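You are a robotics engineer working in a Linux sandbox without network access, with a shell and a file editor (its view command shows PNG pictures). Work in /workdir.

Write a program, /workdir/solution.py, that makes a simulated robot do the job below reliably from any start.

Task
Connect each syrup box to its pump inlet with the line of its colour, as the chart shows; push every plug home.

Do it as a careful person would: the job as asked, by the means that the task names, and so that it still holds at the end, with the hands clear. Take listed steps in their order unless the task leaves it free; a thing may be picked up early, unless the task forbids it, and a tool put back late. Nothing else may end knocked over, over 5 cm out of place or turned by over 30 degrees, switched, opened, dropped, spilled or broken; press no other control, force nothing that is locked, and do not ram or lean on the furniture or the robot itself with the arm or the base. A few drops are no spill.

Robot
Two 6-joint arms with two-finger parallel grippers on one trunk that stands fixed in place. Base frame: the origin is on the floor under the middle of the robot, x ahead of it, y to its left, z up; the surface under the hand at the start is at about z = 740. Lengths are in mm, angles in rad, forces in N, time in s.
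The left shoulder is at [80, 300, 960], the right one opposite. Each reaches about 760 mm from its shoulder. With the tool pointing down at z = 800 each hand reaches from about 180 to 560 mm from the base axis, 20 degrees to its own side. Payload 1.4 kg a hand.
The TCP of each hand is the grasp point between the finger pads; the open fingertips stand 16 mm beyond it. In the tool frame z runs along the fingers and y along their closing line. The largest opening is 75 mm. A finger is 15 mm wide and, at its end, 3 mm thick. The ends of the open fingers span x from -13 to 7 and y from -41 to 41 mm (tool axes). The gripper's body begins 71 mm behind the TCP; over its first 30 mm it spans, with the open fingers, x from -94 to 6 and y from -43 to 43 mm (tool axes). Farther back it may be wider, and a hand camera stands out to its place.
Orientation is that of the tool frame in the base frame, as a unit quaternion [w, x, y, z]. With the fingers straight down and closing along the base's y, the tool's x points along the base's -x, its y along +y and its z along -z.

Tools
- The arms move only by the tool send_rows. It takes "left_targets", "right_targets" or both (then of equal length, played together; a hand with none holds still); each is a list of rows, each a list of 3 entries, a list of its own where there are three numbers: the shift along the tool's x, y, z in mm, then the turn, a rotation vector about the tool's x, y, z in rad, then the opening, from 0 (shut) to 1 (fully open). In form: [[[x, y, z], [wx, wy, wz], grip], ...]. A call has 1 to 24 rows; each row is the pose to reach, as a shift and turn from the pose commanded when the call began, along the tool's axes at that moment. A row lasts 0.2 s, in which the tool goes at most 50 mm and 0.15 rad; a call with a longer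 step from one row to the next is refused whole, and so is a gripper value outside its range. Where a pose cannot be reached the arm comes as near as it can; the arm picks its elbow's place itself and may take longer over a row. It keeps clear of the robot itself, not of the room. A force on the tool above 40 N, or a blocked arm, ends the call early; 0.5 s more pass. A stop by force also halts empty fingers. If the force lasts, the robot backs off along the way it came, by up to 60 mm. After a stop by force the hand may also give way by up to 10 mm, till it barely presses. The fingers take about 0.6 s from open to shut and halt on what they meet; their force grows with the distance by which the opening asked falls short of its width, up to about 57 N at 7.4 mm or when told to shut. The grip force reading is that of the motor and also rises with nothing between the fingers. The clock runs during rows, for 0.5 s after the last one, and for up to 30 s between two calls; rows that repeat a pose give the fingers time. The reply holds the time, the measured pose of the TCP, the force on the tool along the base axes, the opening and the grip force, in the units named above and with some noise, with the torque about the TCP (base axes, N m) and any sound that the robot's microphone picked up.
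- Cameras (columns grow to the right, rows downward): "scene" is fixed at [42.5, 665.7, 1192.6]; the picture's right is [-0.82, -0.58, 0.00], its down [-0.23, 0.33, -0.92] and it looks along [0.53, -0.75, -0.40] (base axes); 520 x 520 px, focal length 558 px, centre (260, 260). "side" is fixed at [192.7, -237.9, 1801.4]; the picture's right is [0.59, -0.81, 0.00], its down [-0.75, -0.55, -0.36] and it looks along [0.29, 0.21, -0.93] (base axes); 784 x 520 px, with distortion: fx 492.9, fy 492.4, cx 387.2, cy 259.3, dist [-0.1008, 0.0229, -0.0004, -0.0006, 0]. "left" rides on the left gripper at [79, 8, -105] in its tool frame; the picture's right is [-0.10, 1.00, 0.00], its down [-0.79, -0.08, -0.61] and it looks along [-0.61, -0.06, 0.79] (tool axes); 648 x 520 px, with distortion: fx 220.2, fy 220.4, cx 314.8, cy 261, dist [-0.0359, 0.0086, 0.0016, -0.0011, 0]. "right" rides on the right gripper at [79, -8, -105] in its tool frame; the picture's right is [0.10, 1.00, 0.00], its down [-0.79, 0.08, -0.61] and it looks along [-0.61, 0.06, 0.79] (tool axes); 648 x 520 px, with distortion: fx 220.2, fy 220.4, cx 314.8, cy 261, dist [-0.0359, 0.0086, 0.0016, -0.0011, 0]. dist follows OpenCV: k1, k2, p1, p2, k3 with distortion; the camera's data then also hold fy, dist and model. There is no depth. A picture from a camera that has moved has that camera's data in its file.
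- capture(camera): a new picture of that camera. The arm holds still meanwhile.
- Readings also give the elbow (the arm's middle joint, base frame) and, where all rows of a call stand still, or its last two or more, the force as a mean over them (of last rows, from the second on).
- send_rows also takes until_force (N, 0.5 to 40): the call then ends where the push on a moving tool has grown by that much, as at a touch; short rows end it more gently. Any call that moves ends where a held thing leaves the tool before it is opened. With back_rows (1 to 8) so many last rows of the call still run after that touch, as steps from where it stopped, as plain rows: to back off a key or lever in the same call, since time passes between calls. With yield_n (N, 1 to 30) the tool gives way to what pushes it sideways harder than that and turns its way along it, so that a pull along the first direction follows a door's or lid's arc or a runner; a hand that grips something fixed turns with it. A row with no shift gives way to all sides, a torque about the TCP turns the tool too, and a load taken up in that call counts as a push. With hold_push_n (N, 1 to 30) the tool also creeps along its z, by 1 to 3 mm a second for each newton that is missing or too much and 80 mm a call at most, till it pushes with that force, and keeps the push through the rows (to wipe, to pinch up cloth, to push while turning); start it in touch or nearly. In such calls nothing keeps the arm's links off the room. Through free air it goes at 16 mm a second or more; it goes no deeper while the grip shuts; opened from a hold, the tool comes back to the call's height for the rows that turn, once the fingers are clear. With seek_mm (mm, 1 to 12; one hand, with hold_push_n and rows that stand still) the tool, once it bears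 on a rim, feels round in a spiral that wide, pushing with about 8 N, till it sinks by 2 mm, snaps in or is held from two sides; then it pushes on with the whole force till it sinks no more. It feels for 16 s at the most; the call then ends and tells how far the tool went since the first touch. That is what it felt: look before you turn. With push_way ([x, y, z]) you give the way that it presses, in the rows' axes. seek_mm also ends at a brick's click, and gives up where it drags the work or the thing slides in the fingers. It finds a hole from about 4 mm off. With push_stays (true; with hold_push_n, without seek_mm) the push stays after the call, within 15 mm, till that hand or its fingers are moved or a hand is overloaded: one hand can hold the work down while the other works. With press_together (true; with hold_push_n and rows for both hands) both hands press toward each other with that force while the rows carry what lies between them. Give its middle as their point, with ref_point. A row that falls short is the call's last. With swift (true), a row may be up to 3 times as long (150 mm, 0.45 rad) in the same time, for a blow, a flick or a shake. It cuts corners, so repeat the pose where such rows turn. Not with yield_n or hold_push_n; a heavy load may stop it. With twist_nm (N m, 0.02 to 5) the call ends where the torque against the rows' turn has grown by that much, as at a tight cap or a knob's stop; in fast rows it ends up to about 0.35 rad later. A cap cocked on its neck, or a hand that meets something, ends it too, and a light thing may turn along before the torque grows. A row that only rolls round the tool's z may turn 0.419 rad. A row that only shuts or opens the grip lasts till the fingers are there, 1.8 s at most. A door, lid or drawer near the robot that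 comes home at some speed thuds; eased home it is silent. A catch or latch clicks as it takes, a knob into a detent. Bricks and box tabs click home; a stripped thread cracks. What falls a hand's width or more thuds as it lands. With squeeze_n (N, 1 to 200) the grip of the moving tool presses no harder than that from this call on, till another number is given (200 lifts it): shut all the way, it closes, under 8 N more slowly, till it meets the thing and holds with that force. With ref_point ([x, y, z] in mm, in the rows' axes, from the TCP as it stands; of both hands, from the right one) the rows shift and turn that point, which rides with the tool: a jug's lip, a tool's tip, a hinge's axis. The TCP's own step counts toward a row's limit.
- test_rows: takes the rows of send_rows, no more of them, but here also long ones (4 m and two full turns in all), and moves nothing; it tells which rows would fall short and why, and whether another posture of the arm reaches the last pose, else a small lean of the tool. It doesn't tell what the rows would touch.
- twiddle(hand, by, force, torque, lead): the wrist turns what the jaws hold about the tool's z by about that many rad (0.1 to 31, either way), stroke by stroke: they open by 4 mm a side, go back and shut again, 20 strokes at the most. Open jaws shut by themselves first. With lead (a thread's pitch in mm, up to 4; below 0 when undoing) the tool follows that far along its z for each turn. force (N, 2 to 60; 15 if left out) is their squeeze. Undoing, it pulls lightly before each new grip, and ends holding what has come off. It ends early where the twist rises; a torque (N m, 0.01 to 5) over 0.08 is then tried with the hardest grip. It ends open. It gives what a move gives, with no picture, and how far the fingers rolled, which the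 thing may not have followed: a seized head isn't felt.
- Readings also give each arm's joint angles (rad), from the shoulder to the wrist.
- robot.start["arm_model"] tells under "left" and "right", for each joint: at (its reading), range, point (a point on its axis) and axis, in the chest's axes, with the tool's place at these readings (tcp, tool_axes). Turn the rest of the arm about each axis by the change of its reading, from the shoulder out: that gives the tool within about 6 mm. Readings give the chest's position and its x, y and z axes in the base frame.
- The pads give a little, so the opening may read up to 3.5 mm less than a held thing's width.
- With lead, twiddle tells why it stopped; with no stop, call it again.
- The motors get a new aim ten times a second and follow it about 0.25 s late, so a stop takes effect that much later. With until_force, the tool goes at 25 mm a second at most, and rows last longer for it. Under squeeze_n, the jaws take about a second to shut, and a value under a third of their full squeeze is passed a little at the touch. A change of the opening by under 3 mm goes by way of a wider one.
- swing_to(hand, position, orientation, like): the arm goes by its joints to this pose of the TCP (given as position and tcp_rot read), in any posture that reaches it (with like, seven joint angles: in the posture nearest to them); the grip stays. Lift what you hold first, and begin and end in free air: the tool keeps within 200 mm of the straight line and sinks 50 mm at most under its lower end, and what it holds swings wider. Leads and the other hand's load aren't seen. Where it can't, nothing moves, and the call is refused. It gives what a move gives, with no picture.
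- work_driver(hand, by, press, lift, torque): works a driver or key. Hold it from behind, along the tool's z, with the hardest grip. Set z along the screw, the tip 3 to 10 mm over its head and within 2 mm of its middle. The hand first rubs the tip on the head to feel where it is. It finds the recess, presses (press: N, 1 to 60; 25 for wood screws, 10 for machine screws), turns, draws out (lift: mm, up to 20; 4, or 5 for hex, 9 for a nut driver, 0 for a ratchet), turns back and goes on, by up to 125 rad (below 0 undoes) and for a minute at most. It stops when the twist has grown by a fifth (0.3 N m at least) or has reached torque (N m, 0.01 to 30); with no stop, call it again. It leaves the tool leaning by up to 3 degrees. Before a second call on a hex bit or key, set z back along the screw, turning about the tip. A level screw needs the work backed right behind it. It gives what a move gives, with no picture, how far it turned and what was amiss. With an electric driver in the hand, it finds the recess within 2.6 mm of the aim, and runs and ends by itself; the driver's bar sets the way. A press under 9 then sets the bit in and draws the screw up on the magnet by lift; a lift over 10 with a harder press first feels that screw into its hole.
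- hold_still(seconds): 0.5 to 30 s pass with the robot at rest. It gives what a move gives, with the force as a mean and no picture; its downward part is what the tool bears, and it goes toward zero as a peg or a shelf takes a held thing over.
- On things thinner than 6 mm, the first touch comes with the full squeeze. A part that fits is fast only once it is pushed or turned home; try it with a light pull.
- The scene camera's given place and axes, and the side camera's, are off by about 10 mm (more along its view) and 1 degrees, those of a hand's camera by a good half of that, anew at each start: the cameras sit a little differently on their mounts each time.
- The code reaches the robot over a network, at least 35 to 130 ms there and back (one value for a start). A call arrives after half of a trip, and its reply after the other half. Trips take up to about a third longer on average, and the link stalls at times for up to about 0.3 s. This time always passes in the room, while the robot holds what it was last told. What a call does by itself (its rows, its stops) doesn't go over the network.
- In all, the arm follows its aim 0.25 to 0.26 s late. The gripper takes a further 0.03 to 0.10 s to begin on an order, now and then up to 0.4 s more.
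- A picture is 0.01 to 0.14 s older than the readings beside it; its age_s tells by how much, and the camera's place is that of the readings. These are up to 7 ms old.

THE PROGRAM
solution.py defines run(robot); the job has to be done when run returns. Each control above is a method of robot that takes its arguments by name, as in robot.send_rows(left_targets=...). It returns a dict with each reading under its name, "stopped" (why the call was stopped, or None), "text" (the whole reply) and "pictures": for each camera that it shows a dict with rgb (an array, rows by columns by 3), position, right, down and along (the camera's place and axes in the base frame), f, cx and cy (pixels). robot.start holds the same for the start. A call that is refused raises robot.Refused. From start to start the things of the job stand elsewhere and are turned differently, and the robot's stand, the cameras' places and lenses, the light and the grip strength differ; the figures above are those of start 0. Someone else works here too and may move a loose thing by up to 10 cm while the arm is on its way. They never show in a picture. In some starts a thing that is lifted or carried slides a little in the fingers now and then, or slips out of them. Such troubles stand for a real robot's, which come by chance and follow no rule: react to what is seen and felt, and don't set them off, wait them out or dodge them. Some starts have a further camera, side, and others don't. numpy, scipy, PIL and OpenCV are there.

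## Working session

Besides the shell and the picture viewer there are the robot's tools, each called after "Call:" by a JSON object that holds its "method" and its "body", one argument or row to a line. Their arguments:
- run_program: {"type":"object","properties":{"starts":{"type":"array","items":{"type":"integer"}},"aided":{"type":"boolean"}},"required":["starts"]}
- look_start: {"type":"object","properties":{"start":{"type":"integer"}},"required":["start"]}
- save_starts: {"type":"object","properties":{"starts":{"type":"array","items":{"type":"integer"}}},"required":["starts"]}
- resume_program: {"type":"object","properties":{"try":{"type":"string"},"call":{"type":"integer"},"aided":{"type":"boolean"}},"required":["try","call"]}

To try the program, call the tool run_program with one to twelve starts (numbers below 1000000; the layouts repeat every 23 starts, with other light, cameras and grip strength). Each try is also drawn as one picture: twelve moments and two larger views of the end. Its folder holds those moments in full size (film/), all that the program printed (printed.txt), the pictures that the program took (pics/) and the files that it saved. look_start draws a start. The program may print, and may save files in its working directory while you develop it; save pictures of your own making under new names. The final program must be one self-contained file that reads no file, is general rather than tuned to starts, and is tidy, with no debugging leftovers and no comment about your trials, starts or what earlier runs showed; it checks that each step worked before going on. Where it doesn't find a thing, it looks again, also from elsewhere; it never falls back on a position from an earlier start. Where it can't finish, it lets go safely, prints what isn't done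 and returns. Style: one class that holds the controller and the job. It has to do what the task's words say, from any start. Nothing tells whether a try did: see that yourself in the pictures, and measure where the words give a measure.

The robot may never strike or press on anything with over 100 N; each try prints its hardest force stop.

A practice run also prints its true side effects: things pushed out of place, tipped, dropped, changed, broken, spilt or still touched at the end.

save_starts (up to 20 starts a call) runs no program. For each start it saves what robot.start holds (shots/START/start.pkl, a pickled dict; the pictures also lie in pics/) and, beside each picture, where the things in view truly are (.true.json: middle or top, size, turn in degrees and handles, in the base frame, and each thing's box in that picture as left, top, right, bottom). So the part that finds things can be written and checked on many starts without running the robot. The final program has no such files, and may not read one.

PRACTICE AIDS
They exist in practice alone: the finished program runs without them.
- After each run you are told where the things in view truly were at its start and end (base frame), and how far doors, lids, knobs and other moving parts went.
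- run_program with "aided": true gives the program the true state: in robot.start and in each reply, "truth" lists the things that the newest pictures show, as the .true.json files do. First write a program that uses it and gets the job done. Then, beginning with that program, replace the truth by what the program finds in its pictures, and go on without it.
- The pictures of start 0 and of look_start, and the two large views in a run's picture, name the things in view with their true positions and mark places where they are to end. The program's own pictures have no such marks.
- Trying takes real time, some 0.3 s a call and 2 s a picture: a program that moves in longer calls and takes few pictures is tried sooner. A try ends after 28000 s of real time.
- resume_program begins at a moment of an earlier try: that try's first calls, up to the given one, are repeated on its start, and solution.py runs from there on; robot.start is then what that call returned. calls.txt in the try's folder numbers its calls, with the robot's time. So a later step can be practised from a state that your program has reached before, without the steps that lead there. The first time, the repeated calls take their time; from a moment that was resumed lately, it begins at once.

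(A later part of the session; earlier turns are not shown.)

```bash
cd /workdir && cat parts/3plugs.py parts/4chart.py parts/5plan.py
```

```text
    # ------------------------------------------------------------------- plugs

    def barrel_outline(self, view, centre, axis):
        """Points of a barrel's silhouette, with the directions along and out of it."""
        sight = view.eye - centre
        ahead = sight @ axis
        up = self.unit(sight - ahead * axis)
        aside = np.cross(axis, up)
        graze = np.arccos(min(BARREL_RADIUS / max(sight @ up, 1e-6), 1.0))
        angles = (np.arange(40) - 19.5) * np.pi / 20
        spokes = np.outer(np.cos(angles), up) + np.outer(np.sin(angles), aside)
        facing = np.abs(angles) < graze
        rows = []
        for end in (1, -1):
            lid_shown = end * ahead > BARREL_END
            for spoke in spokes[facing != lid_shown]:
                rows.append([end * BARREL_END * axis + BARREL_RADIUS * spoke,
                             np.cross(axis, spoke), spoke + end * axis])
        for side in (1, -1):
            spoke = np.cos(graze) * up + side * np.sin(graze) * aside
            for along in np.linspace(2 - BARREL_END, BARREL_END - 2, 9):
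                rows.append([along * axis + BARREL_RADIUS * spoke, axis, spoke])
        points, along, outward = np.transpose(rows, (1, 0, 2))
        return centre + points, along, outward

    def barrel_shown(self, view, centre, axis, points):
        """Which outline points neither the fingers nor the plug's thin ends cover."""
        position, turn = view.tool
        free = self.in_sight(view, points, view.hand)
        free |= (points - position) @ turn[:, 0] > TIP[0] + 1
        rays = self.unit(points - view.eye)
        toward = np.sign((view.eye - centre) @ axis)
        for along in (17, 21, 25, 29):
            spot = centre + toward * along * axis - view.eye
            free &= np.linalg.norm(np.cross(rays, spot), axis=1) > 6.2
        return free

    def fit_plug(self, view, colour, centre, axis, doubt):
        """Fits a plug's barrel to a picture, from a guess.

        doubt tells how far the guess may be off: along the axis, aside and upward,
        then in heading and in pitch. The result's fit is the share of the outline seen.
        """
        aside = self.unit(np.cross(Z, axis))
        frame = np.array([axis, aside, np.cross(axis, aside)])
        change, stiffness = np.zeros(5), np.diag(np.array(doubt, float) ** -2)
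        plug = Record(colour=colour, centre=centre, axis=axis)
        for reach in (6, 5, 4, 3, 2, 1.5, 1.5):
            points, along, outward = self.barrel_outline(view, plug.centre, plug.axis)
            found, normals, sure = self.find_edges(view, colour, points, along, outward, reach)
            shown = self.barrel_shown(view, plug.centre, plug.axis, points)
            misfit, rates = self.misfit(view, points, found, normals)
            rates = rates @ frame.T
            table = np.c_[rates, rates[:, 1:] * ((points - plug.centre) @ plug.axis)[:, None]]
            table[:, 3:] -= rates[:, :1] * ((points - plug.centre) @ frame[1:].T)
            weighted = table.T * (sure & shown) / (1 + (2 * misfit / reach) ** 2) ** 2 / 0.4 ** 2
            change -= np.linalg.solve(weighted @ table + stiffness,
                                      weighted @ misfit + stiffness @ change)
            plug.centre = centre + change[:3] @ frame
            plug.axis = self.unit(axis + change[3:] @ frame[1:])
        plug.fit = np.sum(sure & shown & (np.abs(misfit) < 0.7)) / max(shown.sum(), 20)
        return plug

    def plug_at(self, view, port):
        """The best fit of a plug that sticks in a port, home or not."""
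        centre, axis = self.seat(port)
        return max((self.fit_plug(view, port.colour, centre - out * axis, axis,
                                  (4, 1.5, 1, 0.04, 0.04)) for out in (2, 10)),
                   key=lambda plug: plug.fit)

    def map_table(self, view):
        """Notes where each colour lies on the table, and what of the table is in sight."""
        solids = []
        for name in self.found:
            foot, axes = self.front(name)
            corners = np.array(list(itertools.product((0, 1), (-0.5, 0.5), (0.19, 1))))
            solids.append(foot + corners * SIZES[name] @ axes.T)
        view.blocked = np.maximum(view.hidden, self.cover(view, solids))
        view.loose = {colour: view.maps[colour] * (1 - view.blocked) for colour in COLOURS}

    def plug_scores(self, view, colour, centres, headings):
        """How like a lying plug the picture is at each centre and heading, up to about 1."""
        axes = np.c_[np.cos(headings), np.sin(headings), 0 * headings]
        sight = self.unit(view.eye - centres.mean(axis=0))
        across = self.unit(np.cross(axes, sight))

        def seen(image, alongs, asides):
            offsets = (np.reshape(alongs, (-1, 1, 1, 1)) * axes
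                       + np.reshape(asides, (-1, 1, 1)) * across)
            return self.sample(image, self.project(view, centres[:, None, None, None] + offsets))

        own = view.loose[colour]
        barrel = seen(own, (-12, -6, 0, 6, 12), (-6, 0, 6)).mean(axis=(1, 2))
        flanks = seen(own, (-12, -4, 4, 12), (-12.5, 12.5)).mean(axis=(1, 2))
        necks = seen(own, (-26, -21, 21, 26), (-8, 8)).mean(axis=(1, 2))
        bare = sum(seen(own, (19 * end, 23 * end, 27 * end), 0).min(axis=(1, 2)) for end in (1, -1))
        hose = seen(own, (-34, -41, -48, -55), (-3, 0, 3)).max(axis=2).mean(axis=1)
        beyond = seen(own, (28, 34, 41, 48), (-3, 0, 3)).max(axis=2).mean(axis=1)
        nozzle, ferrule = (seen(view.maps["grey"], (20 * end, 25 * end), 0).mean(axis=(1, 2))
                           for end in (1, -1))
        return (0.7 * (barrel - flanks) - 0.2 * (necks + bare) + 0.22 * (hose - beyond)
                + 0.08 * np.tanh((nozzle - ferrule) / 40))

    def find_plugs(self, view, colour):
        """The plugs of a colour that lie on the table in a picture."""
        plugs = []
        for centre in self.blobs(view, view.loose[colour], BARREL_RADIUS)[:12]:
            headings = np.arange(0, 360, 10) * DEG
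            for step in (3.0, 1.0):
                centres = centre + step * np.mgrid[-2:3, -2:3, 0:1].reshape(3, -1).T
                scores = self.plug_scores(view, colour, centres, headings)
                i, j = np.unravel_index(scores.argmax(), scores.shape)
                centre, headings = centres[i], headings[j] + np.arange(-8, 9, 2) * DEG
            if scores.max() > 0.45:
                plug = self.fit_plug(view, colour, centre, self.level(headings[4]),
                                     (3, 3, 0.3, 0.06, 0.01))
                plug.quality = scores.max() + plug.fit / 2
                plug.distance = np.linalg.norm(centre - view.eye)
                plugs.append(plug)
        return plugs

    # ------------------------------------------------------------------- chart

    @staticmethod
    def glyph(ink):
        """A digit's ink, set upright and scaled by its moments, as a unit vector."""
        m = cv2.moments(ink)
        size = np.sqrt(m["mu02"] / m["m00"]) / 6
        slant = m["mu11"] / m["mu02"] * size
        warp = np.array([[size, slant, m["m10"] / m["m00"] - 14 * (size + slant)],
                         [0, size, m["m01"] / m["m00"] - 14 * size]])
        small = cv2.warpAffine(ink, warp, (29, 29), flags=cv2.INTER_LINEAR | cv2.WARP_INVERSE_MAP)
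        small = cv2.GaussianBlur(small, (0, 0), 1.2) - cv2.GaussianBlur(small, (0, 0), 4)
        return small.ravel() / np.linalg.norm(small)

    def read_chart(self, view):
        """Adds up how much the digit beside each colour's line looks like 1 to 5."""
        foot, axes = self.front("pump")
        up, aside = np.mgrid[320:-90:-1, 250:-320:-1]
        sheet = np.stack([202 + 0.47 * up, aside, 135 + 0.88 * up], -1)  # it leans back
        pixels = self.project(view, foot + sheet @ axes.T)
        blocked = self.sample(view.blocked, pixels, 1.0) > 0.5
        light = self.sample(view.rgb.max(axis=2), pixels)
        ink = 1 - light / (cv2.morphologyEx(light, cv2.MORPH_CLOSE, np.ones((25, 25))) + 1)
        bold = cv2.morphologyEx(np.uint8((ink > 0.3) | blocked), cv2.MORPH_OPEN, np.ones((3, 3)))
        _, marks, boxes, middles = cv2.connectedComponentsWithStats(bold)
        digits = np.flatnonzero((boxes[:, 3] > 21) & (boxes[:, 3] < 42) & (boxes[:, 2] < 36))
        types = np.array([self.glyph(cv2.polylines(
            np.zeros((90, 90), np.float32), [20 + 2 * np.int32(stroke).reshape(-1, 2)], False, 1, 8))
            for stroke in DIGITS])
        for row, colour in enumerate(COLOURS):
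            _, parts, sizes, _ = cv2.connectedComponentsWithStats(
                np.uint8(self.sample(view.loose[colour], pixels) > 0.5))
            if len(digits) == 0 or len(sizes) < 2 or sizes[1:, 4].max() < 300:
                continue
            spots = np.argwhere(parts == 1 + sizes[1:, 4].argmax())[:, ::-1]
            gaps = middles[digits] - spots[spots[:, 0] > spots[:, 0].max() - 20].mean(axis=0)
            for digit in digits[(np.abs(gaps[:, 1]) < 18) & (gaps[:, 0] > 15) & (gaps[:, 0] < 110)]:
                own = cv2.dilate(np.float32(marks == digit), np.ones((3, 3)))
                likeness = types @ self.glyph(np.float32(own * ink))
                self.chart[row] += likeness - likeness.mean()

    def inlets(self):
        """The index of each colour's inlet, or None while the chart is not read beyond doubt."""
        rows, best = linear_sum_assignment(-self.chart)
        totals = sorted(self.chart[rows, order].sum() for order in itertools.permutations(rows))
        return dict(zip(COLOURS, best)) if totals[-1] - totals[-2] > 0.25 else None

    # ---------------------------------------------------------------- planning

    def hand_shape(self, arm, joints, opening):
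        """Centres and radii of balls that stand for a hand, and for the plug in it."""
        position, turn, pivots, _ = self.forward(arm, joints + self.offsets(arm, joints))
        half = opening / 2
        edges = np.vstack([np.linspace((-13, half + 3, 16), (-55, half + 18, -36), 8),
                           np.linspace((-55, half + 18, -36), (-94, half + 28, -57), 6),
                           np.linspace((-55, half + 4, -36), (-94, half + 8, -57), 6),
                           np.linspace((-20, half + 15, -22), (-44, half + 30, -62), 5),
                           np.linspace((6, half + 3, 16), (8, half + 31, -62), 8),
                           np.linspace((-94, 0, -71), (-94, 43, -71), 3),
                           list(itertools.product((-94, -44, 6), [43], (-71, -101)))])
        balls = [(*point, 0) for point in np.vstack([edges, edges * [1, -1, 1]])]
        balls += [(*WRIST, 36), (*WRIST + 36 * Z, 36), (*arm.camera[0], 26), (35, 0, -105, 12)]
        if arm.held:
            balls += [(*arm.held.centre + along * arm.held.axis, 0) for along in (-25, 12)]
        balls = np.array(balls)
        wrist = position + turn @ WRIST
        shaft = self.unit(pivots[4] - wrist)
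        lid = 85 * shaft + 30 * SPOKES[::3, 1:] @ [turn[:, 2], np.cross(shaft, turn[:, 2])]
        return (np.vstack([position + balls[:, :3] @ turn.T, wrist + 55 * shaft, wrist + lid]),
                np.r_[balls[:, 3], 34, [9] * len(lid)])

    def clearance(self, arm, joints, opening):
        """How far a hand keeps from boxes, pump and seated plugs, and its body from the table."""
        centres, radii = self.hand_shape(arm, joints, opening)
        blocks = [(name, SIZES[name] * [0.5, 0, 0.5], SIZES[name] / 2) for name in self.found]
        blocks += [(port.front, (-27, INLET_PITCH * (2 - port.index), SOCKET_HEIGHT), (27, 9, 9))
                   for port in self.ports if port.done]
        least = np.min((centres[:, 2] - radii - TABLE)[radii > 0])
        for name, middle, half in blocks:
            foot, axes = self.front(name)
            out = np.abs((centres - foot) @ axes - middle) - half
            gaps = np.linalg.norm(np.maximum(out, 0), axis=1) + np.minimum(out.max(axis=1), 0)
            least = min(least, np.min(gaps - radii))
        return least

    def fits(self, arm, pose, opening, room, margin=0.0):
        """Whether the hand reaches a pose and has room there."""
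        joints = self.joints_for(arm, pose, margin) if arm.side * pose[0][1] > -200 else None
        return joints is not None and self.clearance(arm, joints, opening) > room

    def travel(self, arm, goal, pace=35.0):
        """Goes to a pose by the lowest way that keeps clear; False if it did not get there."""
        start, last = self.pose(arm), self.joints_for(arm, goal)
        if last is None:
            return False
        opening = max(arm.opening, self.reading[arm.name + "_opening"])
        room = min(22, *(self.clearance(arm, joints, opening) for joints in (arm.joints, last))) - 2
        ways = [[self.joints_for(arm, (np.r_[place[:2] - back * X[:2], TABLE + height], turn))
                 for place, turn in (start, goal) if place[2] < TABLE + height - 10 or back]
                for height, back in itertools.product((HOVER, 120, 190, 260), (0, 40, 80))]
        for way in sorted(ways, key=lambda way: sum(joints is None for joints in way)):
            way = [joints for joints in way if joints is not None] + [last]
            if all(self.clearance(arm, joints, opening) > room
                   for a, b in zip([arm.joints, *way], way) for joints in self.steps(arm, a, b, 20)):
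                return (self.drive(arm, way, pace)
                        and np.linalg.norm(self.pose(arm)[0] - goal[0]) < 45)
        log(' NO WAY', self.robot.n, start[0], goal[0], room)
        return False

    def squared(self, plug, grasp):
        """Centre and axis of a lying plug once fingers that close askew have turned it."""
        axis = self.level(self.heading_of(plug.axis) + grasp.skew)
        return plug.centre + 7 * (axis - plug.axis), axis

    def grasp_pose(self, plug, grasp, height):
        """The pose with the fingertips round a lying plug and so high over the table."""
        centre, axis = self.squared(plug, grasp)
        heading = self.heading_of(grasp.sense * axis)
        turn = self.attitude(heading, grasp.tilt, grasp.lean)
        up = -self.attitude(heading, 0, grasp.lean)[:, 2]
        tips = centre - GRASP_BEHIND * grasp.tilt / TILT * self.level(heading)
        return tips + up * (TABLE + height - tips[2]) / up[2] - turn @ TIP, turn

    def ideal_hold(self, colour):
        turn = self.attitude(0, TILT)
        return Record(colour=colour, axis=X @ turn,
                      centre=TIP + np.array([GRASP_BEHIND, 0, BARREL_RADIUS]) @ turn)

    def held_pose(self, held, centre, axis):
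        """The pose that brings a held plug to a place, with the fingers closing level."""
        aside = self.unit(np.cross(Z, axis)) * np.sign(held.axis @ [-1, 0, 1])
        turn = (np.c_[axis, aside, np.cross(axis, aside)]
                @ np.array([held.axis, Y, np.cross(held.axis, Y)]))
        return centre - turn @ held.centre, turn

    def port_pose(self, held, port, gap, offset=(0, 0)):
        """The pose with a held plug's tip so far before a port, and aside and above by offset."""
        mouth, way = self.socket(port.front, port.index)
        shift = self.front(port.front)[1] @ [-gap - NOZZLE_END, *offset]
        return self.held_pose(held, mouth + shift, way)

    def serves(self, arm, port, held=None):
        """Whether an arm can push a plug home, held as it is or else as it should be."""
        if not held and port.front != "pump" and arm.side * self.seat(port)[0][1] < -100:
            return False
        room, margin = (-2, 0.0) if held else (-30, 0.04)
        held = held or self.ideal_hold(port.colour)
        return all(self.fits(arm, self.port_pose(held, port, gap), 17, room, margin)
                   for gap in (BARREL_END - NOZZLE_END, 20))

    def has_room(self, plug, grasp, spare=2.0):
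        """Whether the hand can come down for a grasp, with so much to spare."""
        room = spare + (2 if grasp.opening > 30 else -1)
        return all(self.fits(grasp.arm, self.grasp_pose(plug, grasp, height), grasp.opening,
                             room, spare / 100) for height in (0, 35, HOVER))

    def choose_grasp(self, plug, port, arms):
        """The best way to pick up a plug; it is direct if it serves to push the plug home."""
        options = []
        for arm in arms:
            serves = self.serves(arm, port)
            for sense, tilt, lean, (skew, opening) in itertools.product(
                    (1, -1), (40, 25, 10, -5), (0, 10, -10, 20, -20),
                    ((0, 33), (0, 26), (13, 35), (-13, 35), (26, 39), (-26, 39))):
                direct = serves and sense == 1 and tilt * DEG == TILT
                cost = (abs(lean) + abs(skew)) / 30 + (opening < 30) / 2
                if not direct:
                    cost += 3 + abs(tilt - 25) / 50 + (sense < 0) + (not serves) / 2
                options.append(Record(
                    arm=arm, sense=sense, tilt=tilt * DEG, lean=lean * DEG, skew=skew * DEG,
                    opening=opening, direct=direct, cost=cost + 2.5 * self.setbacks(plug, sense)))
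        beyond = set()
        for grasp in sorted(options, key=lambda option: option.cost):
            kind = grasp.arm.name, grasp.sense, grasp.tilt, grasp.skew
            if not (grasp.lean or kind in beyond
                    or self.fits(grasp.arm, self.grasp_pose(plug, grasp, 0), 0, -np.inf, -0.2)):
                beyond.add(kind)
            if kind not in beyond and self.has_room(plug, grasp):
                return grasp
        return None

    def choose_pinch(self, colour, end):
        """A free stretch of hose near a line's end and a grasp for it, or None."""
        own = cv2.GaussianBlur(self.ground[colour], (0, 0), 1.5)
        dx, dy = np.gradient(own)
        across = np.arctan2(*(cv2.GaussianBlur(product, (0, 0), 4)
                              for product in (2 * dx * dy, dx * dx - dy * dy))) / 2

        def distances(place):
            return np.linalg.norm((GRID - place)[..., :2], axis=2)

        costs = distances(end) + 400 * self.crowding(colour)
        for centre, _ in self.failed:
            costs += 60 * (distances(centre) < 25)
        for port in self.ports:
            if port.done or port.filled:
                costs += 120 * (distances(self.seat(port)[0] - 50 * X) < 55)
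        cells = np.argwhere((own > 0.55) & (distances(end) > 45)
                            & (np.abs(GRID[..., 0] - self.row() + 140) < 125))
        for cell, lean, arm, sense, tilt in itertools.product(
                sorted(map(tuple, cells), key=lambda cell: costs[cell])[:600:10],
                (0, 0.3, -0.3), self.arms.values(), (1, -1), (0.0, 0.4)):
            hose = Record(centre=GRID[cell], axis=self.level(across[cell] + np.pi / 2))
            grasp = Record(arm=arm, sense=sense, tilt=tilt, lean=lean, skew=0.0, opening=26)
            if self.has_room(hose, grasp, 4):
                return hose, grasp
        return None

    def setbacks(self, plug, sense=None):
        """How often picking has failed at this plug's place, from one end or in any way."""
        return sum(np.linalg.norm(centre - plug.centre) < 20 and sense in (None, tried)
                   for centre, tried in self.failed)

    def crowding(self, colour):
        """How much of the other lines lies round each cell of the grid."""
        return cv2.GaussianBlur(sum(self.ground[other] for other in COLOURS if other != colour),
                                (0, 0), 10 / GRID_STEP)

    def on_grid(self, values, points):
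        return self.sample(values, (np.atleast_2d(points) - GRID[0, 0])[:, 1::-1] / GRID_STEP)

    def choose_spot(self, arm, port):
        """A free place to lay the held plug, where it can be taken so as to be pushed home."""
        here, facing = arm.held.lay.centre, arm.held.lay.axis
        places = np.mgrid[50:191:20, -540:541:20, -180:180:15].reshape(3, -1)
        centres = np.c_[self.row() - places[0], places[1], 0 * places[0] + TABLE + BARREL_RADIUS]
        axes = np.array([self.level(heading * DEG) for heading in places[2]])
        # The springy hose should trail straight behind the plug.
        trails = (centres - here + 150 * facing) * [1, 1, 0]
        costs = (np.linalg.norm((centres - here)[:, :2], axis=1) / 150
                 + np.linalg.norm(centres - self.seat(port)[0], axis=1) / 500
                 + np.maximum(150 - np.sum(trails * axes, axis=1), 0) / 150
                 + 2 * (1 - np.sum(self.unit(trails) * axes, axis=1)))
        crowding = self.crowding(port.colour)
        for along in (-25, 0, 25):
            costs += 8 * self.on_grid(crowding, centres + along * axes)
        for other in self.ports:
            if other.colour == port.colour and other.done:
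                spans = np.linalg.norm(centres - 100 * axes - self.seat(other)[0] + 100 * X, axis=1)
                costs += np.maximum(spans - (LINE_LENGTH - 150), 0) / 10
        takers = [taker for taker in self.arms.values() if self.serves(taker, port)]
        fallback = None
        for i in np.argsort(costs)[:2500]:
            spot = Record(colour=port.colour, centre=centres[i], axis=axes[i])
            over = self.held_pose(arm.held, spot.centre + 12 * Z, spot.axis)
            if not self.fits(arm, over, 30, 10, 0.03):
                continue
            poses = [self.grasp_pose(spot, Record(sense=1, tilt=TILT, lean=0.0, skew=skew), 0)
                     for skew in (0.2, -0.2)]
            if any(self.fits(taker, pose, 35, 8, 0.1) for taker in takers for pose in poses):
                return spot
            if not fallback and np.linalg.norm((spot.centre - here)[:2]) > 80:
                fallback = spot
        return fallback

    def row(self):
        """The x of the row of fronts."""
        return np.median([self.front(name)[0][0] for name in self.found])
```

```bash
cd /workdir && cat parts/6handle.py
```

```text
    # ---------------------------------------------------------------- handling

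    def look_for(self, arm, plug):
        """Looks for a plug close by; gives the picture, and the plug as it lies now or None."""
        view = self.look(arm)
        self.map_table(view)
        near = [(seen.quality - np.linalg.norm(seen.centre - plug.centre) / 100, seen)
                for seen in self.find_plugs(view, plug.colour)
                if seen.quality > 0.75 and np.linalg.norm(seen.centre - plug.centre) < 130]
        barrel = self.project(view, plug.centre + np.outer(range(-12, 13, 4), plug.axis))
        log(' look_for', self.robot.n, self.sample(view.maps["white"], barrel).mean().round(2), [(p.centre - plug.centre, round(self.heading_of(p.axis) / DEG), round(p.quality, 2), round(p.fit, 2)) for _, p in near])
        if self.sample(view.maps["white"], barrel).mean() < 0.3:  # hidden or shaded, not gone
            near.append((0.85, plug))
        return view, max(near, key=lambda pair: pair[0])[1] if near else None

    def hover(self, plug, port, grasp):
        """Goes over a plug and looks at it; gives it as it lies now, and a grasp or None."""
        arm = grasp.arm
        for _ in range(3):
            arm.opening = grasp.opening
            if not self.travel(arm, self.grasp_pose(plug, grasp, HOVER)):
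                break
            view, plug = self.look_for(arm, plug)
            if plug and not self.has_room(plug, grasp, 0):
                grasp = self.choose_grasp(plug, port, [arm])
            if not (plug and grasp):
                break
            (here, turn), (there, wanted) = self.pose(arm), self.grasp_pose(plug, grasp, HOVER)
            if (np.linalg.norm(there - here) < 30
                    and np.linalg.norm(self.turn_of(turn.T @ wanted)) < 0.4):
                self.mind_hoses(view, plug, grasp)
                return plug, grasp
        return plug, None

    def mind_hoses(self, view, plug, grasp):
        """Narrows a grasp, or keeps it over the hoses, if any lie where the fingers come down."""
        lines = sum(view.loose[colour] for colour in COLOURS if colour != plug.colour)
        position, turn = self.grasp_pose(plug, grasp, 3)
        along = self.squared(plug, grasp)[1]
        asides = np.outer((1, -1), np.arange(10, grasp.opening / 2 + 5)).ravel()
        spots = (position + turn @ TIP + asides[:, None, None] * np.cross(Z, along)
                 + np.arange(-6, 9, 2)[:, None] * grasp.sense * along)
        shares = self.sample(lines, self.project(view, spots)).mean(axis=1)
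        free = np.abs(asides[shares > 0.2]).min(initial=99)
        if free < 99:
            grasp.opening = 26 + 17 * abs(grasp.skew)
        grasp.height = OVER_HOSES if free < 15 else ON_TABLE
        if free < 99: log('  hoses', free)

    def clasp(self, plug, grasp):
        """Lowers the fingers round a plug; they stay shut only if they hold its barrel alone."""
        arm = grasp.arm
        rise = 11 * abs(np.sin(grasp.lean))
        for height in (grasp.height, OVER_HOSES + (grasp.height > 0) * 2):
            self.move(arm, self.grasp_pose(plug, grasp, height + rise), pace=6, learn=False)
            width = self.grip(arm, 0)
            log('  clasp', self.robot.n, G(grasp), height, (self.pose(arm)[0] - self.grasp_pose(plug, grasp, height + rise)[0]) @ self.turn(self.heading_of(plug.axis) * Z), 'width', width)
            if HELD_WIDTH[0] < width < HELD_WIDTH[1]:
                position, turn = self.pose(arm)
                if height == ON_TABLE:
                    position[2] = TABLE + rise - (turn @ TIP)[2]
                centre, axis = self.squared(plug, grasp)
                arm.held = Record(colour=plug.colour, lay=plug,
                                  centre=(centre - position) @ turn * [1, 0, 1],
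                                  axis=self.unit(axis @ turn * [1, 0, 1]))
                break
            self.grip(arm, grasp.opening)
            if width < HELD_WIDTH[0]:
                break

    def pick(self, plug, port, grasp):
        """Picks up a plug; gives the grasp that holds it, or None."""
        plug, grasp = self.hover(plug, port, grasp)
        if not grasp:
            return None
        arm, close = grasp.arm, self.grasp_pose(plug, grasp, 26)
        arm.opening = grasp.opening
        if self.move(arm, close, pace=20) and np.linalg.norm(self.pose(arm)[0] - close[0]) < 16:
            self.clasp(plug, grasp)
        else: log('  not lowered', self.pose(arm)[0] - close[0])
        self.move(arm, self.grasp_pose(plug, grasp, 50), pace=18)
        return grasp if self.holds(arm) else None

    def holds(self, arm):
        return bool(arm.held) and self.reading[arm.name + "_opening"] > HELD_WIDTH[0]

    def let_go(self, arm, retreat):
        """Opens the fingers and draws them back."""
        self.grip(arm, 30)
        arm.held = None
        position, turn = self.pose(arm)
        self.move(arm, (position + retreat, turn), pace=15)

    def set_down(self, arm, port):
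        """Lays what the hand holds on the table, if it can where it suits its port."""
        spot = self.choose_spot(arm, port) if self.holds(arm) else None
        log(' set_down', self.robot.n, spot and (spot.centre, round(self.heading_of(spot.axis) / DEG)), self.reading[arm.name + '_opening'])
        if spot:
            position, turn = self.held_pose(arm.held, spot.centre, spot.axis)
            self.travel(arm, (position + 35 * Z, turn), CARRY_PACE)
        position, turn = self.pose(arm)
        lowest = min((turn @ TIP)[2], (turn @ arm.held.centre)[2] - BARREL_RADIUS)
        for height in (0, 15, 30):
            pose = np.r_[position[:2], TABLE + height - lowest], turn
            if self.reading[arm.name + "_opening"] > 2 and self.fits(arm, pose, 30, 2):
                self.move(arm, pose, pace=12, learn=False)
                break
        self.let_go(arm, 45 * Z)

    def tug(self, colour, end):
        """Pinches a line near an end that cannot be taken, and draws that into the open."""
        hose, grasp = self.choose_pinch(colour, end) or (None, None)
        log('TUG', self.robot.n, colour, end, hose and (hose.centre, grasp.arm.name, grasp.tilt, grasp.lean))
        if not hose:
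            return
        arm = grasp.arm
        self.failed.append((hose.centre, None))
        self.make_way(arm, hose.centre)
        arm.opening = grasp.opening
        if not self.travel(arm, self.grasp_pose(hose, grasp, HOVER)):
            return
        view, asides = self.look(arm), np.arange(-24, 25)
        spots = hose.centre + np.outer(asides, np.cross(Z, hose.axis))
        shares = self.sample(view.maps[colour], self.project(view, spots + 4 * Z))
        scores = np.convolve(shares, np.ones(7) / 7, "same") - np.abs(asides) / 100
        hose.centre = spots[scores.argmax()]
        log('  hose', asides[scores.argmax()], scores.max().round(2))
        if scores.max() < 0.4 or not self.has_room(hose, grasp, -2):
            return
        self.move(arm, self.grasp_pose(hose, grasp, 30), self.grasp_pose(hose, grasp, ON_TABLE),
                  pace=12, learn=False)
        if self.grip(arm, 0) > 2:
            middle = self.row() - 130
            beyond_end = np.linalg.norm(hose.centre - end) > 130 or abs(middle - end[0]) < 45
            pull = 60 * beyond_end * self.unit(hose.centre - end) + (middle - end[0]) * X
            pull[0] = np.clip(hose.centre[0] + pull[0], middle - 70, middle + 60) - hose.centre[0]
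            log('  width', self.reading[arm.name + '_opening'], pull)
            self.draw(arm, pull * [1, 1, 0])
        self.let_go(arm, 55 * Z)

    def draw(self, arm, pull):
        """Lifts a pinched hose and draws it step by step, no further than it follows freely."""
        start, turn = self.pose(arm)
        count = int(np.linalg.norm(pull) / 18) + 2
        for share, height in zip(np.linspace(0, 1, count), [20] + [28] * (count - 2) + [12]):
            goal = start + share * pull + height * Z
            if not (self.fits(arm, (goal, turn), 26, -3)
                    and self.move(arm, (goal, turn), pace=20, learn=False)
                    and np.linalg.norm(self.pose(arm)[0] - goal) < 15):
                log('  held back', share, self.pose(arm)[0] - goal)
                return

    def measure_hold(self, view, pitch=False):
        """Finds how the plug lies between the fingers. Its barrel's rear face shows as a disc
        of deep colour; for its pitch, its front rim has to stand before a socket's pale ring."""
        held, (position, turn) = view.arm.held, view.tool
        frame = np.array([held.axis, Y, np.cross(held.axis, Y)])
        middle = held.centre * [1, 0, 1]
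        shifts = np.moveaxis(np.mgrid[-18:13:2.0, -1.5:1.6:0.3, -9:9.1:0.25], 0, 3)

        def rim(name, end, angles, radius):
            spokes = np.outer(np.cos(angles * DEG), frame[2]) + np.outer(np.sin(angles * DEG), Y)
            points = (middle + end * BARREL_END * held.axis + shifts @ frame
                      + radius * spokes[:, None, None, None])
            return self.sample(view.maps[name], self.project(view, position + points @ turn.T))

        inner, outer = (rim("pale", -1, np.linspace(-145, 145, 24), r) for r in (7.9, 9.3))
        rear = np.tanh((outer - inner) / 0.9).mean(axis=0)
        inner, outer = (rim("grey", 1, np.linspace(-49, 49, 11), r) for r in (8.0, 9.6))
        inner, outer = np.array([inner, outer]) / (np.percentile(outer, 95) + 1)
        front = (np.tanh((outer - inner) / 0.4) - 4 * np.clip(inner - 0.5, 0, 1)).mean(axis=0)
        rise = shifts[0, 0, :, 2] - shifts[0, 0, :, 2:]
        sight = (view.arm.camera[0] - middle) @ frame.T
        hidden = rise < 4 + 2 * BARREL_END * sight[2] / sight[0]
        scores = (rear[..., None] + 0.4 * pitch * np.where(hidden, 0.1, front[:, :, None])
                  - 0.01 * np.abs(rise) - np.abs(shifts) @ [[0.015], [0], [0.005]])
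        best = np.unravel_index(scores.argmax(), scores.shape)
        log('  hold', self.robot.n, shifts[best[:3]], rise[best[2:]], scores.max().round(2))
        held.centre = middle + (shifts[best[:3]] + Z * rise[best[2:]] / 2) @ frame
        held.axis = self.unit(2 * BARREL_END * held.axis + rise[best[2:]] * frame[2])

    def tip_offset(self, arm, port):
        """How deep the held plug's tip is in a port, and how far aside and above."""
        position, turn = self.pose(arm)
        tip = position + turn @ (arm.held.centre + NOZZLE_END * arm.held.axis)
        return (tip - self.socket(port.front, port.index)[0]) @ self.front(port.front)[1]

    def present(self, arm, port):
        """Holds the plug before its port, or beside it if that is hidden, and measures both."""
        arm.strain = np.zeros(6)
        for aside in (0, 70 * arm.side, -70 * arm.side):
            pose = self.port_pose(arm.held, port, 45, (aside, 10 + abs(aside) / 2))
            if not (self.travel(arm, pose, CARRY_PACE) and self.holds(arm)):
                return False
            self.loosen(port.front, 2, 0.02)
            view = self.look(arm, search=True)
            log(' present', self.robot.n, port.front in view.seen, self.state[self.slots[port.front]], H(self, arm))
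            if port.front in view.seen:
                self.measure_hold(view)
                return self.serves(arm, port, arm.held) and (
                    abs(self.tip_offset(arm, port)[1]) < 35
                    or self.travel(arm, self.port_pose(arm.held, port, 45, (0, 10)), CARRY_PACE))
        return False

    def line_up(self, arm, port, run_up):
        """Brings the plug's tip close before its port, looking as it goes.

        Gives False if the port is lost from sight or a caught line holds the hand back.
        """
        if not self.move(arm, self.port_pose(arm.held, port, 20), pace=20):
            return False
        for gap, gain, tolerance in ((11, 0.85, 4.0), (5, 0.55, 1.5)):
            for _ in range(4):
                if not self.land(arm, self.port_pose(arm.held, port, gap, AIM), run_up, gain):
                    return False
                astray = np.linalg.norm(self.tip_offset(arm, port)[1:] - AIM)
                if astray < tolerance:
                    break
                log('  astray', self.tip_offset(arm, port).round())
            if astray > tolerance + 4:
                return False
            self.loosen(port.front, 0.5, 0.005)
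            view = self.look(arm)
            log('  gap', gap, self.robot.n, port.front in view.seen, self.tip_offset(arm, port), arm.strain * 1000)
        self.measure_hold(view, pitch=True)
        return port.front in view.seen and self.holds(arm)

    def touch(self, arm, port, offset, run_up):
        """Runs the plug's tip against a socket, and so learns how far off the plug is held."""
        for _ in range(4):
            if not self.land(arm, self.port_pose(arm.held, port, -OVERRUN, offset), run_up, 0):
                return False
            depth = self.tip_offset(arm, port)[0]
            log('  peck', self.robot.n, offset, self.tip_offset(arm, port))
            sight = arm.held.centre - arm.camera[0]
            arm.held.centre = arm.held.centre - depth * sight / (sight @ arm.held.axis)
            if -2 < depth < OVERRUN - 1.7:
                break
        return self.holds(arm)

    def bear(self, arm, port, offset, force):
        """Pushes the held plug along its port with a force; gives its tip's offset then."""
        pose = self.port_pose(arm.held, port, -self.tip_offset(arm, port)[0], offset)
        self.press(arm, pose, arm.held.centre + NOZZLE_END * arm.held.axis,
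                   force * self.socket(port.front, port.index)[1])
        log('   F', force, self.tip_offset(arm, port), self.reading[arm.name + '_force'], self.snapped)
        return self.tip_offset(arm, port)

    def push(self, arm, port, offset, entered=False):
        """Pushes harder and harder till the plug snaps home; False if it would not go in."""
        depths, self.snapped = [self.tip_offset(arm, port)[0]], False
        forces = [*LIGHT_PUSHES, *HARD_PUSHES]
        while forces and len(depths) < 16 and self.holds(arm) and not self.snapped:
            if forces[0] in HARD_PUSHES and not entered:
                break
            depth, *aside = self.bear(arm, port, offset, forces[0])
            depths.append(depth)
            if forces[0] in HARD_PUSHES and depth < 4:
                break
            entered = entered or depth - depths[1] > 3.1
            offset = aside + np.clip(offset - aside, -2.5, 2.5)
            if depth - depths[-2] < 3.5:
                forces.pop(0)
        self.relax(arm)
        port.done = self.snapped
        return entered or port.done

    def sticks(self, arm, port):
        """Whether the held plug withstands a light pull."""
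        before = self.tip_offset(arm, port)
        after = self.bear(arm, port, before[1:], -2.5)
        self.relax(arm)
        return before[0] - after[0] < 4.5

    def leave(self, arm, port):
        """Lets go of a plug in its port; a box may have slid back under the push."""
        port.filled = True
        self.follow(port, self.tip_offset(arm, port)[0] - NOZZLE_END + BARREL_END)
        self.let_go(arm, 30 * Z - 12 * self.socket(port.front, port.index)[1])

    def follow(self, port, slide):
        if port.front != "pump":
            way = self.socket(port.front)[1]
            self.state[self.slots[port.front]][:2] += max(slide, 0) * way[:2]
            self.loosen(port.front, 5, 0.08)

    def plug_in(self, arm, port):
        """Feels for the socket with the held plug and pushes it in, or else draws it back."""
        if not self.present(arm, port):
            return
        run_up = self.run_up(arm, self.port_pose(arm.held, port, 0),
                             arm.held.centre + NOZZLE_END * arm.held.axis,
                             self.socket(port.front, port.index)[1])
        lined_up, drift = False, np.zeros(2)
        for count, wanted in enumerate(AIM + PECKS, 1):
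            offset = wanted - lined_up * drift
            if not ((lined_up or self.line_up(arm, port, run_up))
                    and self.touch(arm, port, offset, run_up)):
                break
            drift[0] = 0.7 * np.clip(self.tip_offset(arm, port)[1] - offset[0], -8, 8)
            gave_way = self.push(arm, port, offset)
            depth = self.tip_offset(arm, port)[0]
            if port.done or gave_way and self.sticks(arm, port) or not self.holds(arm):
                return self.leave(arm, port)
            lined_up = not gave_way and count % 5 > 0 and abs(drift[0]) < 3
            if gave_way:
                self.follow(port, depth)
                if not self.present(arm, port):
                    break
        self.move(arm, self.port_pose(arm.held, port, 45), pace=12)

    def push_home(self, port):
        """Takes hold of a plug that sticks in its port, and pushes it home."""
        arm = max(self.arms.values(), key=lambda arm: arm.side * self.seat(port)[0][1])
        held = self.ideal_hold(port.colour)
        log('HANDLE', self.robot.n, self.reading['clock'], port.colour, port.front, 'push_home')
        self.make_way(arm, self.seat(port)[0])
        arm.opening = 32
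        if not self.travel(arm, self.port_pose(held, port, 15, (0, 45))):
            return
        self.loosen(port.front, 2, 0.02)
        plug = self.plug_at(self.look(arm), port)
        log('  at', plug.fit, plug.centre - self.seat(port)[0])
        position, turn = self.held_pose(held, plug.centre - 2 * plug.axis, self.seat(port)[1])
        port.filled = plug.fit > SEEN
        if not (port.filled and self.move(arm, (position + 25 * Z, turn), (position, turn), pace=10)):
            return
        if HELD_WIDTH[0] < self.grip(arm, 0) < HELD_WIDTH[1] + 1:
            arm.held = held
            self.push(arm, port, self.tip_offset(arm, port)[1:], entered=True)
            port.pushes += 1
        self.let_go(arm, 30 * Z - 12 * plug.axis)
```

```bash
cd /workdir && cat parts/7job.py; cat t_mock.py; cat replay.py; cat sm.py lg.sh ed.py
```

```text
    # --------------------------------------------------------------------- job

    def station(self, arm, x, y, z, heading, tilt):
        """Goes to a place over the table; y and heading (in degrees) count toward its side."""
        return self.travel(arm, (np.array([x, arm.side * y, z], float),
                                 self.attitude(arm.side * heading * DEG, tilt * DEG)))

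    def make_way(self, arm, *places):
        """Takes the other hand aside if an arm is to go far over to its side."""
        for other in self.arms.values():
            reach = max(other.side * place[1] for place in places)
            if other is not arm and other.side * self.pose(other)[0][1] < reach + 280:
                self.station(other, 340, min(reach + 320, 500), 940, 0, 15)

    def look_from(self, arm, *place):
        if self.station(arm, *place) and arm.opening < 75:
            self.grip(arm, 75)
        view = self.look(arm, search=True)
        self.map_table(view)
        return view

    def survey(self):
        """Calibrates the cameras, finds boxes and pump, and reads the chart."""
        for arm in self.arms.values():
            self.rest(arm)
            self.station(arm, *APART)
        for arm in self.arms.values():
            for place in SURVEY:
                if self.calibrate_mount(self.snap(arm)):
                    break
                self.station(arm, *place)
        for attempt, places in enumerate((SURVEY, FARTHER_OUT, SURVEY)):
            for arm in self.arms.values():
                for place in places:
                    self.look_from(arm, *place)
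                if "pump" in self.found:
                    x, y, _ = self.front("pump")[0]
                    self.look_from(arm, x - 80, 230, 830, 0, 38)
                    if not self.inlets():
                        aside = max(arm.side * (y - 80), 40) + 50 * attempt
                        self.read_chart(self.look_from(arm, x - 50, aside, 1090, 0, 60))
                self.station(arm, *APART)
            if self.inlets() and len(self.found) == len(FRONTS):
                break
        for colour, inlet in (self.inlets() or {}).items():
            self.ports += [Record(colour=colour, front=front, index=index, done=False,
                                  filled=False, missed=0, tries=0, pushes=0)
                           for front, index in ((colour, 2), ("pump", inlet))
                           if colour in self.found]

    def check_port(self, views, port):
        """Notes whether a plug sticks in a port; one that is seen to be gone is to do again."""
        centre = self.seat(port)[0]
        fits = [self.plug_at(view, port).fit for view in views
                if port.front in view.seen and np.linalg.norm(centre - view.eye) < 520
                and self.in_sight(view, self.plug_corners(*self.seat(port)), view.hand).all()]
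        if fits:
            port.filled = max(fits) > SEEN
            port.missed = port.missed + 1 if port.done and max(fits) < 0.12 else 0
            if port.missed: log('  missed', port.colour, port.front, fits)
            if port.missed > 1:
                port.done = False

    def scan(self, outlook):
        """Looks over the table with both hands; gives each loose plug with its port."""
        views = [self.look_from(arm, self.row() + outlook[0], *outlook[1:])
                 for arm in sorted(self.arms.values(), key=lambda arm: self.pose(arm)[0][2])]
        for port in self.ports:
            self.check_port(views, port)
        pairs = []
        for colour in COLOURS:
            self.ground[colour] = np.max(
                [self.sample(view.loose[colour], self.project(view, GRID + 4 * Z))
                 * (view.arm.side * GRID[..., 1] > -80) for view in views], axis=0)
            ports = [port for port in self.ports
                     if port.colour == colour and not (port.done or port.filled)]
            if not ports:
                continue
            seen = [plug for view in views for plug in self.find_plugs(view, colour)]
            plugs = []
            for plug in sorted(seen, key=lambda plug: plug.distance / 2000 - plug.quality):
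                if plug.quality > 0.7 and all(
                        np.linalg.norm(plug.centre - other.centre) > 25 for other in plugs):
                    plugs.append(plug)
            plugs = plugs[:len(ports)]
            order = min(itertools.permutations(ports), key=lambda order: sum(
                (plug.centre[1] - self.seat(port)[0][1]) ** 2 for plug, port in zip(plugs, order)))
            pairs += zip(plugs, order)
        return pairs

    def choose(self, pairs):
        """The plug to take next, with its port and its grasp or None.

        First come plugs that other lines might push off the table or against a front. Else the
        work goes from the pump outward: a line's box end drags its pump end under the others,
        and a connected line hangs before the inner boxes.
        """
        options = []
        for plug, port in pairs:
            setbacks = self.setbacks(plug)
            if setbacks > 6:
                continue
            grasp = None if setbacks in (3, 5) else self.choose_grasp(plug, port, self.arms.values())
            out = self.row() - plug.centre[0]
            cost = (1.5 * port.tries + 2 * setbacks + 6 * max(1.2 - plug.quality, 0)
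                    + 5 * self.on_grid(self.crowding(plug.colour), plug.centre - 8 * plug.axis)[0]
                    - 1.5 * (out < 80) - np.clip((out - 160) / 10, 0, 5))
            others = [(other, its) for other, its in pairs if other is not plug]
            if grasp and grasp.direct:
                cost += 4 * sum(np.all(np.abs(other.centre - self.seat(port)[0] + 30 * X)[:2] < 65)
                                for other, _ in others)
            if port.front == "pump":
                cost += min(grasp.cost, 1.0) if grasp else 3.0
            else:
                ends = sorted(self.front(name)[0][1] for name in (port.front, "pump"))
                cost += 2 + (grasp.cost if grasp else 4.5)
                cost += 2.5 * any(ends[0] < self.front(its.front)[0][1] < ends[1] for _, its in others)
                cost += 8 * any(other.colour == plug.colour for other, _ in others)
            log('   ?', plug.colour, port.front, plug.centre.round(), round(self.heading_of(plug.axis) / DEG), round(plug.quality, 2), G(grasp), round(cost, 1))
            options.append((cost, plug, port, grasp))
        return min(options, key=lambda option: option[0])[1:] if options else None

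    def handle(self, plug, port, grasp):
        """Takes a plug and pushes it home, or else brings it where it is easier to take."""
        if not grasp:
            self.failed.append((plug.centre, None))
            return self.tug(plug.colour, plug.centre)
        arm, sense = grasp.arm, grasp.sense
        log('HANDLE', self.robot.n, self.reading['clock'], plug.colour, port.front, G(grasp))
        self.make_way(arm, plug.centre, self.seat(port)[0])
        grasp = self.pick(plug, port, grasp)
        if not grasp:
            self.failed.append((plug.centre, sense))
            log(' PICK FAILED')
        else:
            port.tries += 1 if grasp.direct else 0.3
            if grasp.direct:
                self.plug_in(arm, port)
                log(' DONE' if port.done else ' INSERT FAILED', self.robot.n)
        if arm.held:
            self.set_down(arm, port)

    def fish(self, port, pairs):
        """Tugs at a line whose plug for a port is not in sight, far from its other end."""
        port.tries += 1
        line = GRID[(cv2.GaussianBlur(self.ground[port.colour], (0, 0), 1.5) > 0.5)
                    & (GRID[..., 0] < self.row())]
        others = [self.seat(other)[0] for other in self.ports
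                  if other.colour == port.colour and other is not port]
        others += [plug.centre for plug, other in pairs
                   if other.colour == port.colour and other is not port]
        if len(line):
            self.tug(port.colour, line[np.linalg.norm(line - others[-1], axis=1).argmax()])

    def work(self):
        """Looks and acts by turns; where there is nothing to take, it looks from elsewhere."""
        idle = 0
        while self.reading["clock"] < TIME_LIMIT and idle < 5 * len(OUTLOOKS):
            pairs = self.scan(OUTLOOKS[idle % len(OUTLOOKS)])
            left = [port for port in self.ports if not port.done and port.pushes < 3]
            if not left and not any(port.missed for port in self.ports):
                return
            stuck = [port for port in left if port.filled and port.tries < 8]
            choice = None if stuck else self.choose(pairs)
            idle = 0 if stuck or choice else idle + 1
            if stuck:
                stuck[0].tries += 1
                self.push_home(stuck[0])
            elif choice:
                self.handle(*choice)
            elif left and idle % len(OUTLOOKS) == 1 and idle > 1:
                self.fish(min(left, key=lambda port: port.tries), pairs)

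    def finish(self):
        """Takes the hands clear and tells what is not done."""
        for arm in self.arms.values():
            if self.pose(arm)[0][2] < TABLE + 150:
                self.station(arm, *APART)
        missing = [f"{name} front not found" for name in FRONTS if name not in self.found]
        if not self.inlets():
            missing.append("chart not read")
        missing += [f"{port.colour} line not home in " + ("the pump" if port.front == "pump" else "its box")
                    for port in self.ports if not port.done]
        print("Not done: " + "; ".join(missing) if missing else "Every plug snapped home.")

    def run(self):
        try:
            self.survey()
            log((self.state[26:].reshape(6,3)*[1,1,57.3]).round().tolist(), self.inlets())
            self.work()
        finally:
            self.finish()
from replay import *
import time
from scipy.spatial.transform import Rotation
def mock(run,a,b):
    start,C=calls(run); j,vr=view_at(start,C,b); j,arm=at(start,C,a,j); vl=j.look(arm,True); j,_=at(start,C,b,j)
    V={v.arm.name:v for v in (vl,vr)}
    for v in V.values(): j.map_table(v)
    j.ports=[S.Record(colour=c,front=f,index=i,done=False,tries=0,filled=False,missed=0,pushes=0) for c,k in dict(red=2, yellow=3, blue=0, orange=1, green=4).items() for f,i in((c,2),('pump',k))]
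    j.ground={}; j.failed=[]; j.chart=np.eye(5)[[2,3,0,1,4]]
    def look(arm,search=False): v=V[arm.name]; v.seen=set(S.FRONTS); return v
    j.look=look; r=j.robot; r.k=0
    def send_rows(**kw):
        h=[k for k in kw if k.endswith('targets')][0][:-8]; arm=j.arms[h]; rows=kw[h+'_targets']; o,A=j.forward(arm,arm.aim)[:2]
        P=np.array([[0,0,0]]+[x[0] for x in rows]); assert np.linalg.norm(np.diff(P,axis=0),axis=1).max()<(150 if kw.get('swift') else 50)
        P,R=o+A@rows[-1][0],A@j.turn(rows[-1][1]); q=j.inverse(arm,(P,R),arm.aim)[0]; r.n+=1
        q=arm.joints if kw.get('swift') else np.clip(arm.joints,q-arm.lead[1],q-arm.lead[0]); P,R=j.forward(arm,q)[:2]; x,y,z,w=Rotation.from_matrix(R).as_quat()
        if kw.get('swift'): r.k+=1
        return {'clock':j.reading['clock']+.2*len(rows)+.6,'stopped':None,'text':'','heard':'snap' if kw.get('swift') and r.k%8==0 else None,h+'_position':P,h+'_tcp_rot':[w,x,y,z],h+'_joint angles':np.insert(q,2,0),h+'_opening':max(16.5,rows[-1][2]*75)}
    r.send_rows=send_rows; j.measure_hold=lambda *a,**k:None
    return j
if __name__=='__main__':
    for s in [15,3]:
        j=mock('011_start%d'%s,14,24); t=time.time()
        pairs=j.scan(S.OUTLOOKS[0]); c=j.choose(pairs); print('T',time.time()-t); 
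        t0=j.touch; j.touch=lambda *a:t0(*a) or True
        S.log=lambda *a: a[0].strip() in('peck','F') or print(*a)
        j.handle(*c); print('T',time.time()-t); j.scan(S.OUTLOOKS[0])
        p,port=pairs[7]; j.handle(p,port,None); print('T',time.time()-t); j.scan(S.OUTLOOKS[1]); j.fish(pairs[0][1],pairs[1:]);j.scan(S.OUTLOOKS[2])
        p,port=pairs[2]; g=j.choose_grasp(p,port,j.arms.values()); g=j.pick(p,port,g); t=time.time(); j.set_down(g.arm,port); print('T',time.time()-t)
        S.SEEN=-1; j.push_home(port); S.SEEN=.36
        for pl in S.FARTHER_OUT+[(495,40,1090,0,60),(445,140,1090,0,60)]: print([j.station(a,*pl) for a in j.arms.values()],end='')
        j.finish()
import pickle, numpy as np, cv2, glob, types, sys
np.set_printoptions(precision=2, suppress=True, linewidth=220)
from mont import mont
def source(): return ''.join(open(f).read() for f in sorted(glob.glob('/workdir/parts/*.py')))
S=types.ModuleType('S'); S.log=print; S.H=lambda *a:''; S.G=lambda g: g and ((g.arm.name,g.sense,round(g.tilt*57.3)),round(g.lean*57.3),g.opening,g.direct,round(g.cost,1)); exec(compile(source(),'src','exec'),S.__dict__)
class Fake:
    class Refused(Exception): pass
    n=0
    def capture(s,camera): return {'pictures':{camera:s.pic}}
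def calls(run):
    f=open(glob.glob('/workdir/runs/%s/calls.pkl'%run)[0],'rb'); start=pickle.load(f); C={}
    while True:
        try: n,k,kw,d=pickle.load(f)
        except EOFError: break
        C[n]=(k,kw,d)
    return start,C
def at(start,C,n,job=None):
    k,kw,d=C[n]; st=pickle.loads(d['job'])
    if job is None:
        r=Fake(); r.start=start; job=S.SyrupLines(r); vars(job).update(st)
        for h,a in job.arms.items():
            if not hasattr(a,'held'): a.held=None
            if not hasattr(a,'strain'): a.strain=np.zeros(6)
            if getattr(a,'gains',None) is None:
                j0=S.SyrupLines(r); r.pic=start['pictures'][h]; j0.snap(j0.arms[h]); a.gains=j0.arms[h].gains
    else:
        job.reading=st['reading']
        for h in job.arms: job.arms[h].joints=st['arms'][h].joints
    p=dict(d['pic']); p['rgb']=cv2.imdecode(p['rgb'],1); job.robot.pic=p; job.robot.truth=d.get('truth')
    return job,job.arms[kw['camera']]
def pic(C,n):
    k,kw,d=C[n]; im=cv2.imdecode(d['pic']['rgb'],1)[:,:,::-1]
    return (im[::-1,::-1] if kw['camera'] in('left','right') else im).copy()
def caps(C): return [n for n in C if C[n][0]=='capture']
def show(v,*sets,sc=2,crop=None,mask=False):
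    im=cv2.resize(v.rgb[:,:,::-1].clip(0,255).astype('u1'),None,fx=sc,fy=sc,interpolation=cv2.INTER_CUBIC)
    if mask: im[cv2.Canny(cv2.resize((v.hand*255).astype('u1'),None,fx=sc,fy=sc),50,100)>0]=(0,255,0)
    for pts,col in zip(sets,[(255,0,255),(255,255,0),(0,255,255)]):
        pts=np.array(pts)
        if len(pts)==0: continue
        if pts.shape[-1]==3: pts=S.SyrupLines.project(v,pts)
        for q in pts: cv2.circle(im,tuple((((q+.5)*sc-.5)*16).astype(int)),12,col,-1,cv2.LINE_AA,4)
    if crop: im=im[crop[1]*sc:crop[3]*sc,crop[0]*sc:crop[2]*sc].copy()
    return im
def fronts(job): return np.vstack([job.front(n)[0]+o[1]@job.front(n)[1].T for n in job.found for o in job.front_outline(n)])
def view_at(start,C,n,search=True):
    j,arm=at(start,C,n); v=j.look(arm,search); return j,v
if __name__=='__main__':
    start,C=calls(sys.argv[1]); cs=caps(C); a,b=int(sys.argv[2]),int(sys.argv[3]); cs=[n for n in cs if a<=n<=b]
    crop=len(sys.argv)>4
    mont([pic(C,n)[170:400,200:460].copy() if crop else pic(C,n) for n in cs],'tmp/a.jpg',4 if len(cs)>6 or crop else 3,(1.5 if crop else 0.65 if len(cs)>6 else 0.8),lab=['%d %s'%(n,C[n][1]['camera']) for n in cs])
import sys,re,glob
def nums(s): return [float(x) for x in re.findall(r'-?\d+\.?\d*(?:e[-+]\d+)?',s)]
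def summ(run,full=True):
    out=[];cur=''
    for l in open(run+'/log.txt'):
        t=l.split()
        if not t or t[0]=='?': continue
        if t[0]=='HANDLE':
            out.append(cur); cur='%s %s>%s %s'%(t[1],t[3][:3],'P' if t[4]=='pump' else 'B',re.sub(r"[',()]|eft|ight|lean0 |sk0 |direct |o33 ",'',' '.join(t[5:])))
        elif t[0]=='look_for': cur+=' L' if 'array' in l else ' L-none(%s)'%t[1]
        elif t[0]=='clasp': cur+=' w%s%s'%(t[-1],'' if ' -3.0 [' in l else '^')
        elif t[0]=='hoses': cur+=' h'+t[1]
        elif t[0]=='present':
            m=re.search(r'tilt (\d+)/([\d.]+)',l); cur+=' |P%s%s'%(t[1],'' if t[2]=='True' else '(unseen)')+(' t%s'%m[1] if m and abs(int(m[1])-90)>3 else '')
        elif t[0]=='hold':
            n=nums(l)
            if abs(n[1])>5 or abs(n[3])>3 or abs(n[4])>2.5: cur+=' H(%d,%d,%d)'%(n[1],n[3],n[4])
        elif t[0].startswith('[['): pass
        elif t[0]=='gap': cur+='' if t[3]=='True' else ' unseen%s'%t[2]
        elif t[0]=='peck': cur+=' .'; dmax=0
        elif t[0]=='F':
            n=nums(l)
            if n[0]<0: cur+=' pull%d'%n[1]; continue
            cur=re.sub(r'\.[-\d!]*$','.%d%s'%(round(n[1]),'!' if t[-1]=='True' else ''),cur)
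        elif t[0]=='set_down': cur+=' SD%s'%t[1]+str([int(x) for x in nums(l)[1:]]).replace(' ','')
        elif 'snap' in l: pass
        elif t[0]=='DONE': cur+=' OK'
        elif 'STOPPED' in l: cur=re.sub(r'( \.[-\d]*)?$',lambda m:' <%s>'%' '.join(t[2:])[:14]+(m[1] or ''),cur,count=1)
        elif '~' in l: cur=re.sub(r'( \.[-\d]*)?$',lambda m:' <%s>'%' '.join(t)[:60]+(m[1] or ''),cur,count=1)
        else: cur+=' '+' '.join(t)[:200]
    out.append(cur); return out
if __name__=='__main__':
  for pat in sys.argv[1:]:
    for run in sorted(glob.glob('runs/'+pat)):
        L=[l for l in summ(run) if l]; easy=lambda l: re.search(r'L( h[\d.]+)? w[\d.^]+ \|P\d+( \.\d+)? \.\d+! OK$',l)
        print('\n==',run,end=' '); print(''.join(' '+l.split()[1] if easy(l) else '\n'+l+' ;' for l in L))
#!/bin/bash
# lg.sh run from-pattern lines
grep -v "^   ?" runs/$1/log.txt | grep -m1 -A$3 -- "$2" | sed -E 's/ +/ /g; s/\[ /[/g; s/ False$//; s/np.float64//g; s/stopped in (row [0-9]+).*blocked.*/\1/' | cut -c1-200 | awk '/^ F|^#/{printf "%s",$0; next} {printf "\n%s",$0}'; echo
def sub(p,*pairs):
    p='/workdir/parts/'+p; s=open(p).read()
    for a,b in zip(pairs[::2],pairs[1::2]):
        if isinstance(a,tuple):
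            i=s.index(a[0]); k=s.index(a[1],i) if a[1] else len(s); s=s[:i]+b+s[k:]
        else:
            assert s.count(a)==1,(s.count(a),a); s=s.replace(a,b)
    open(p,'w').write(s)
```

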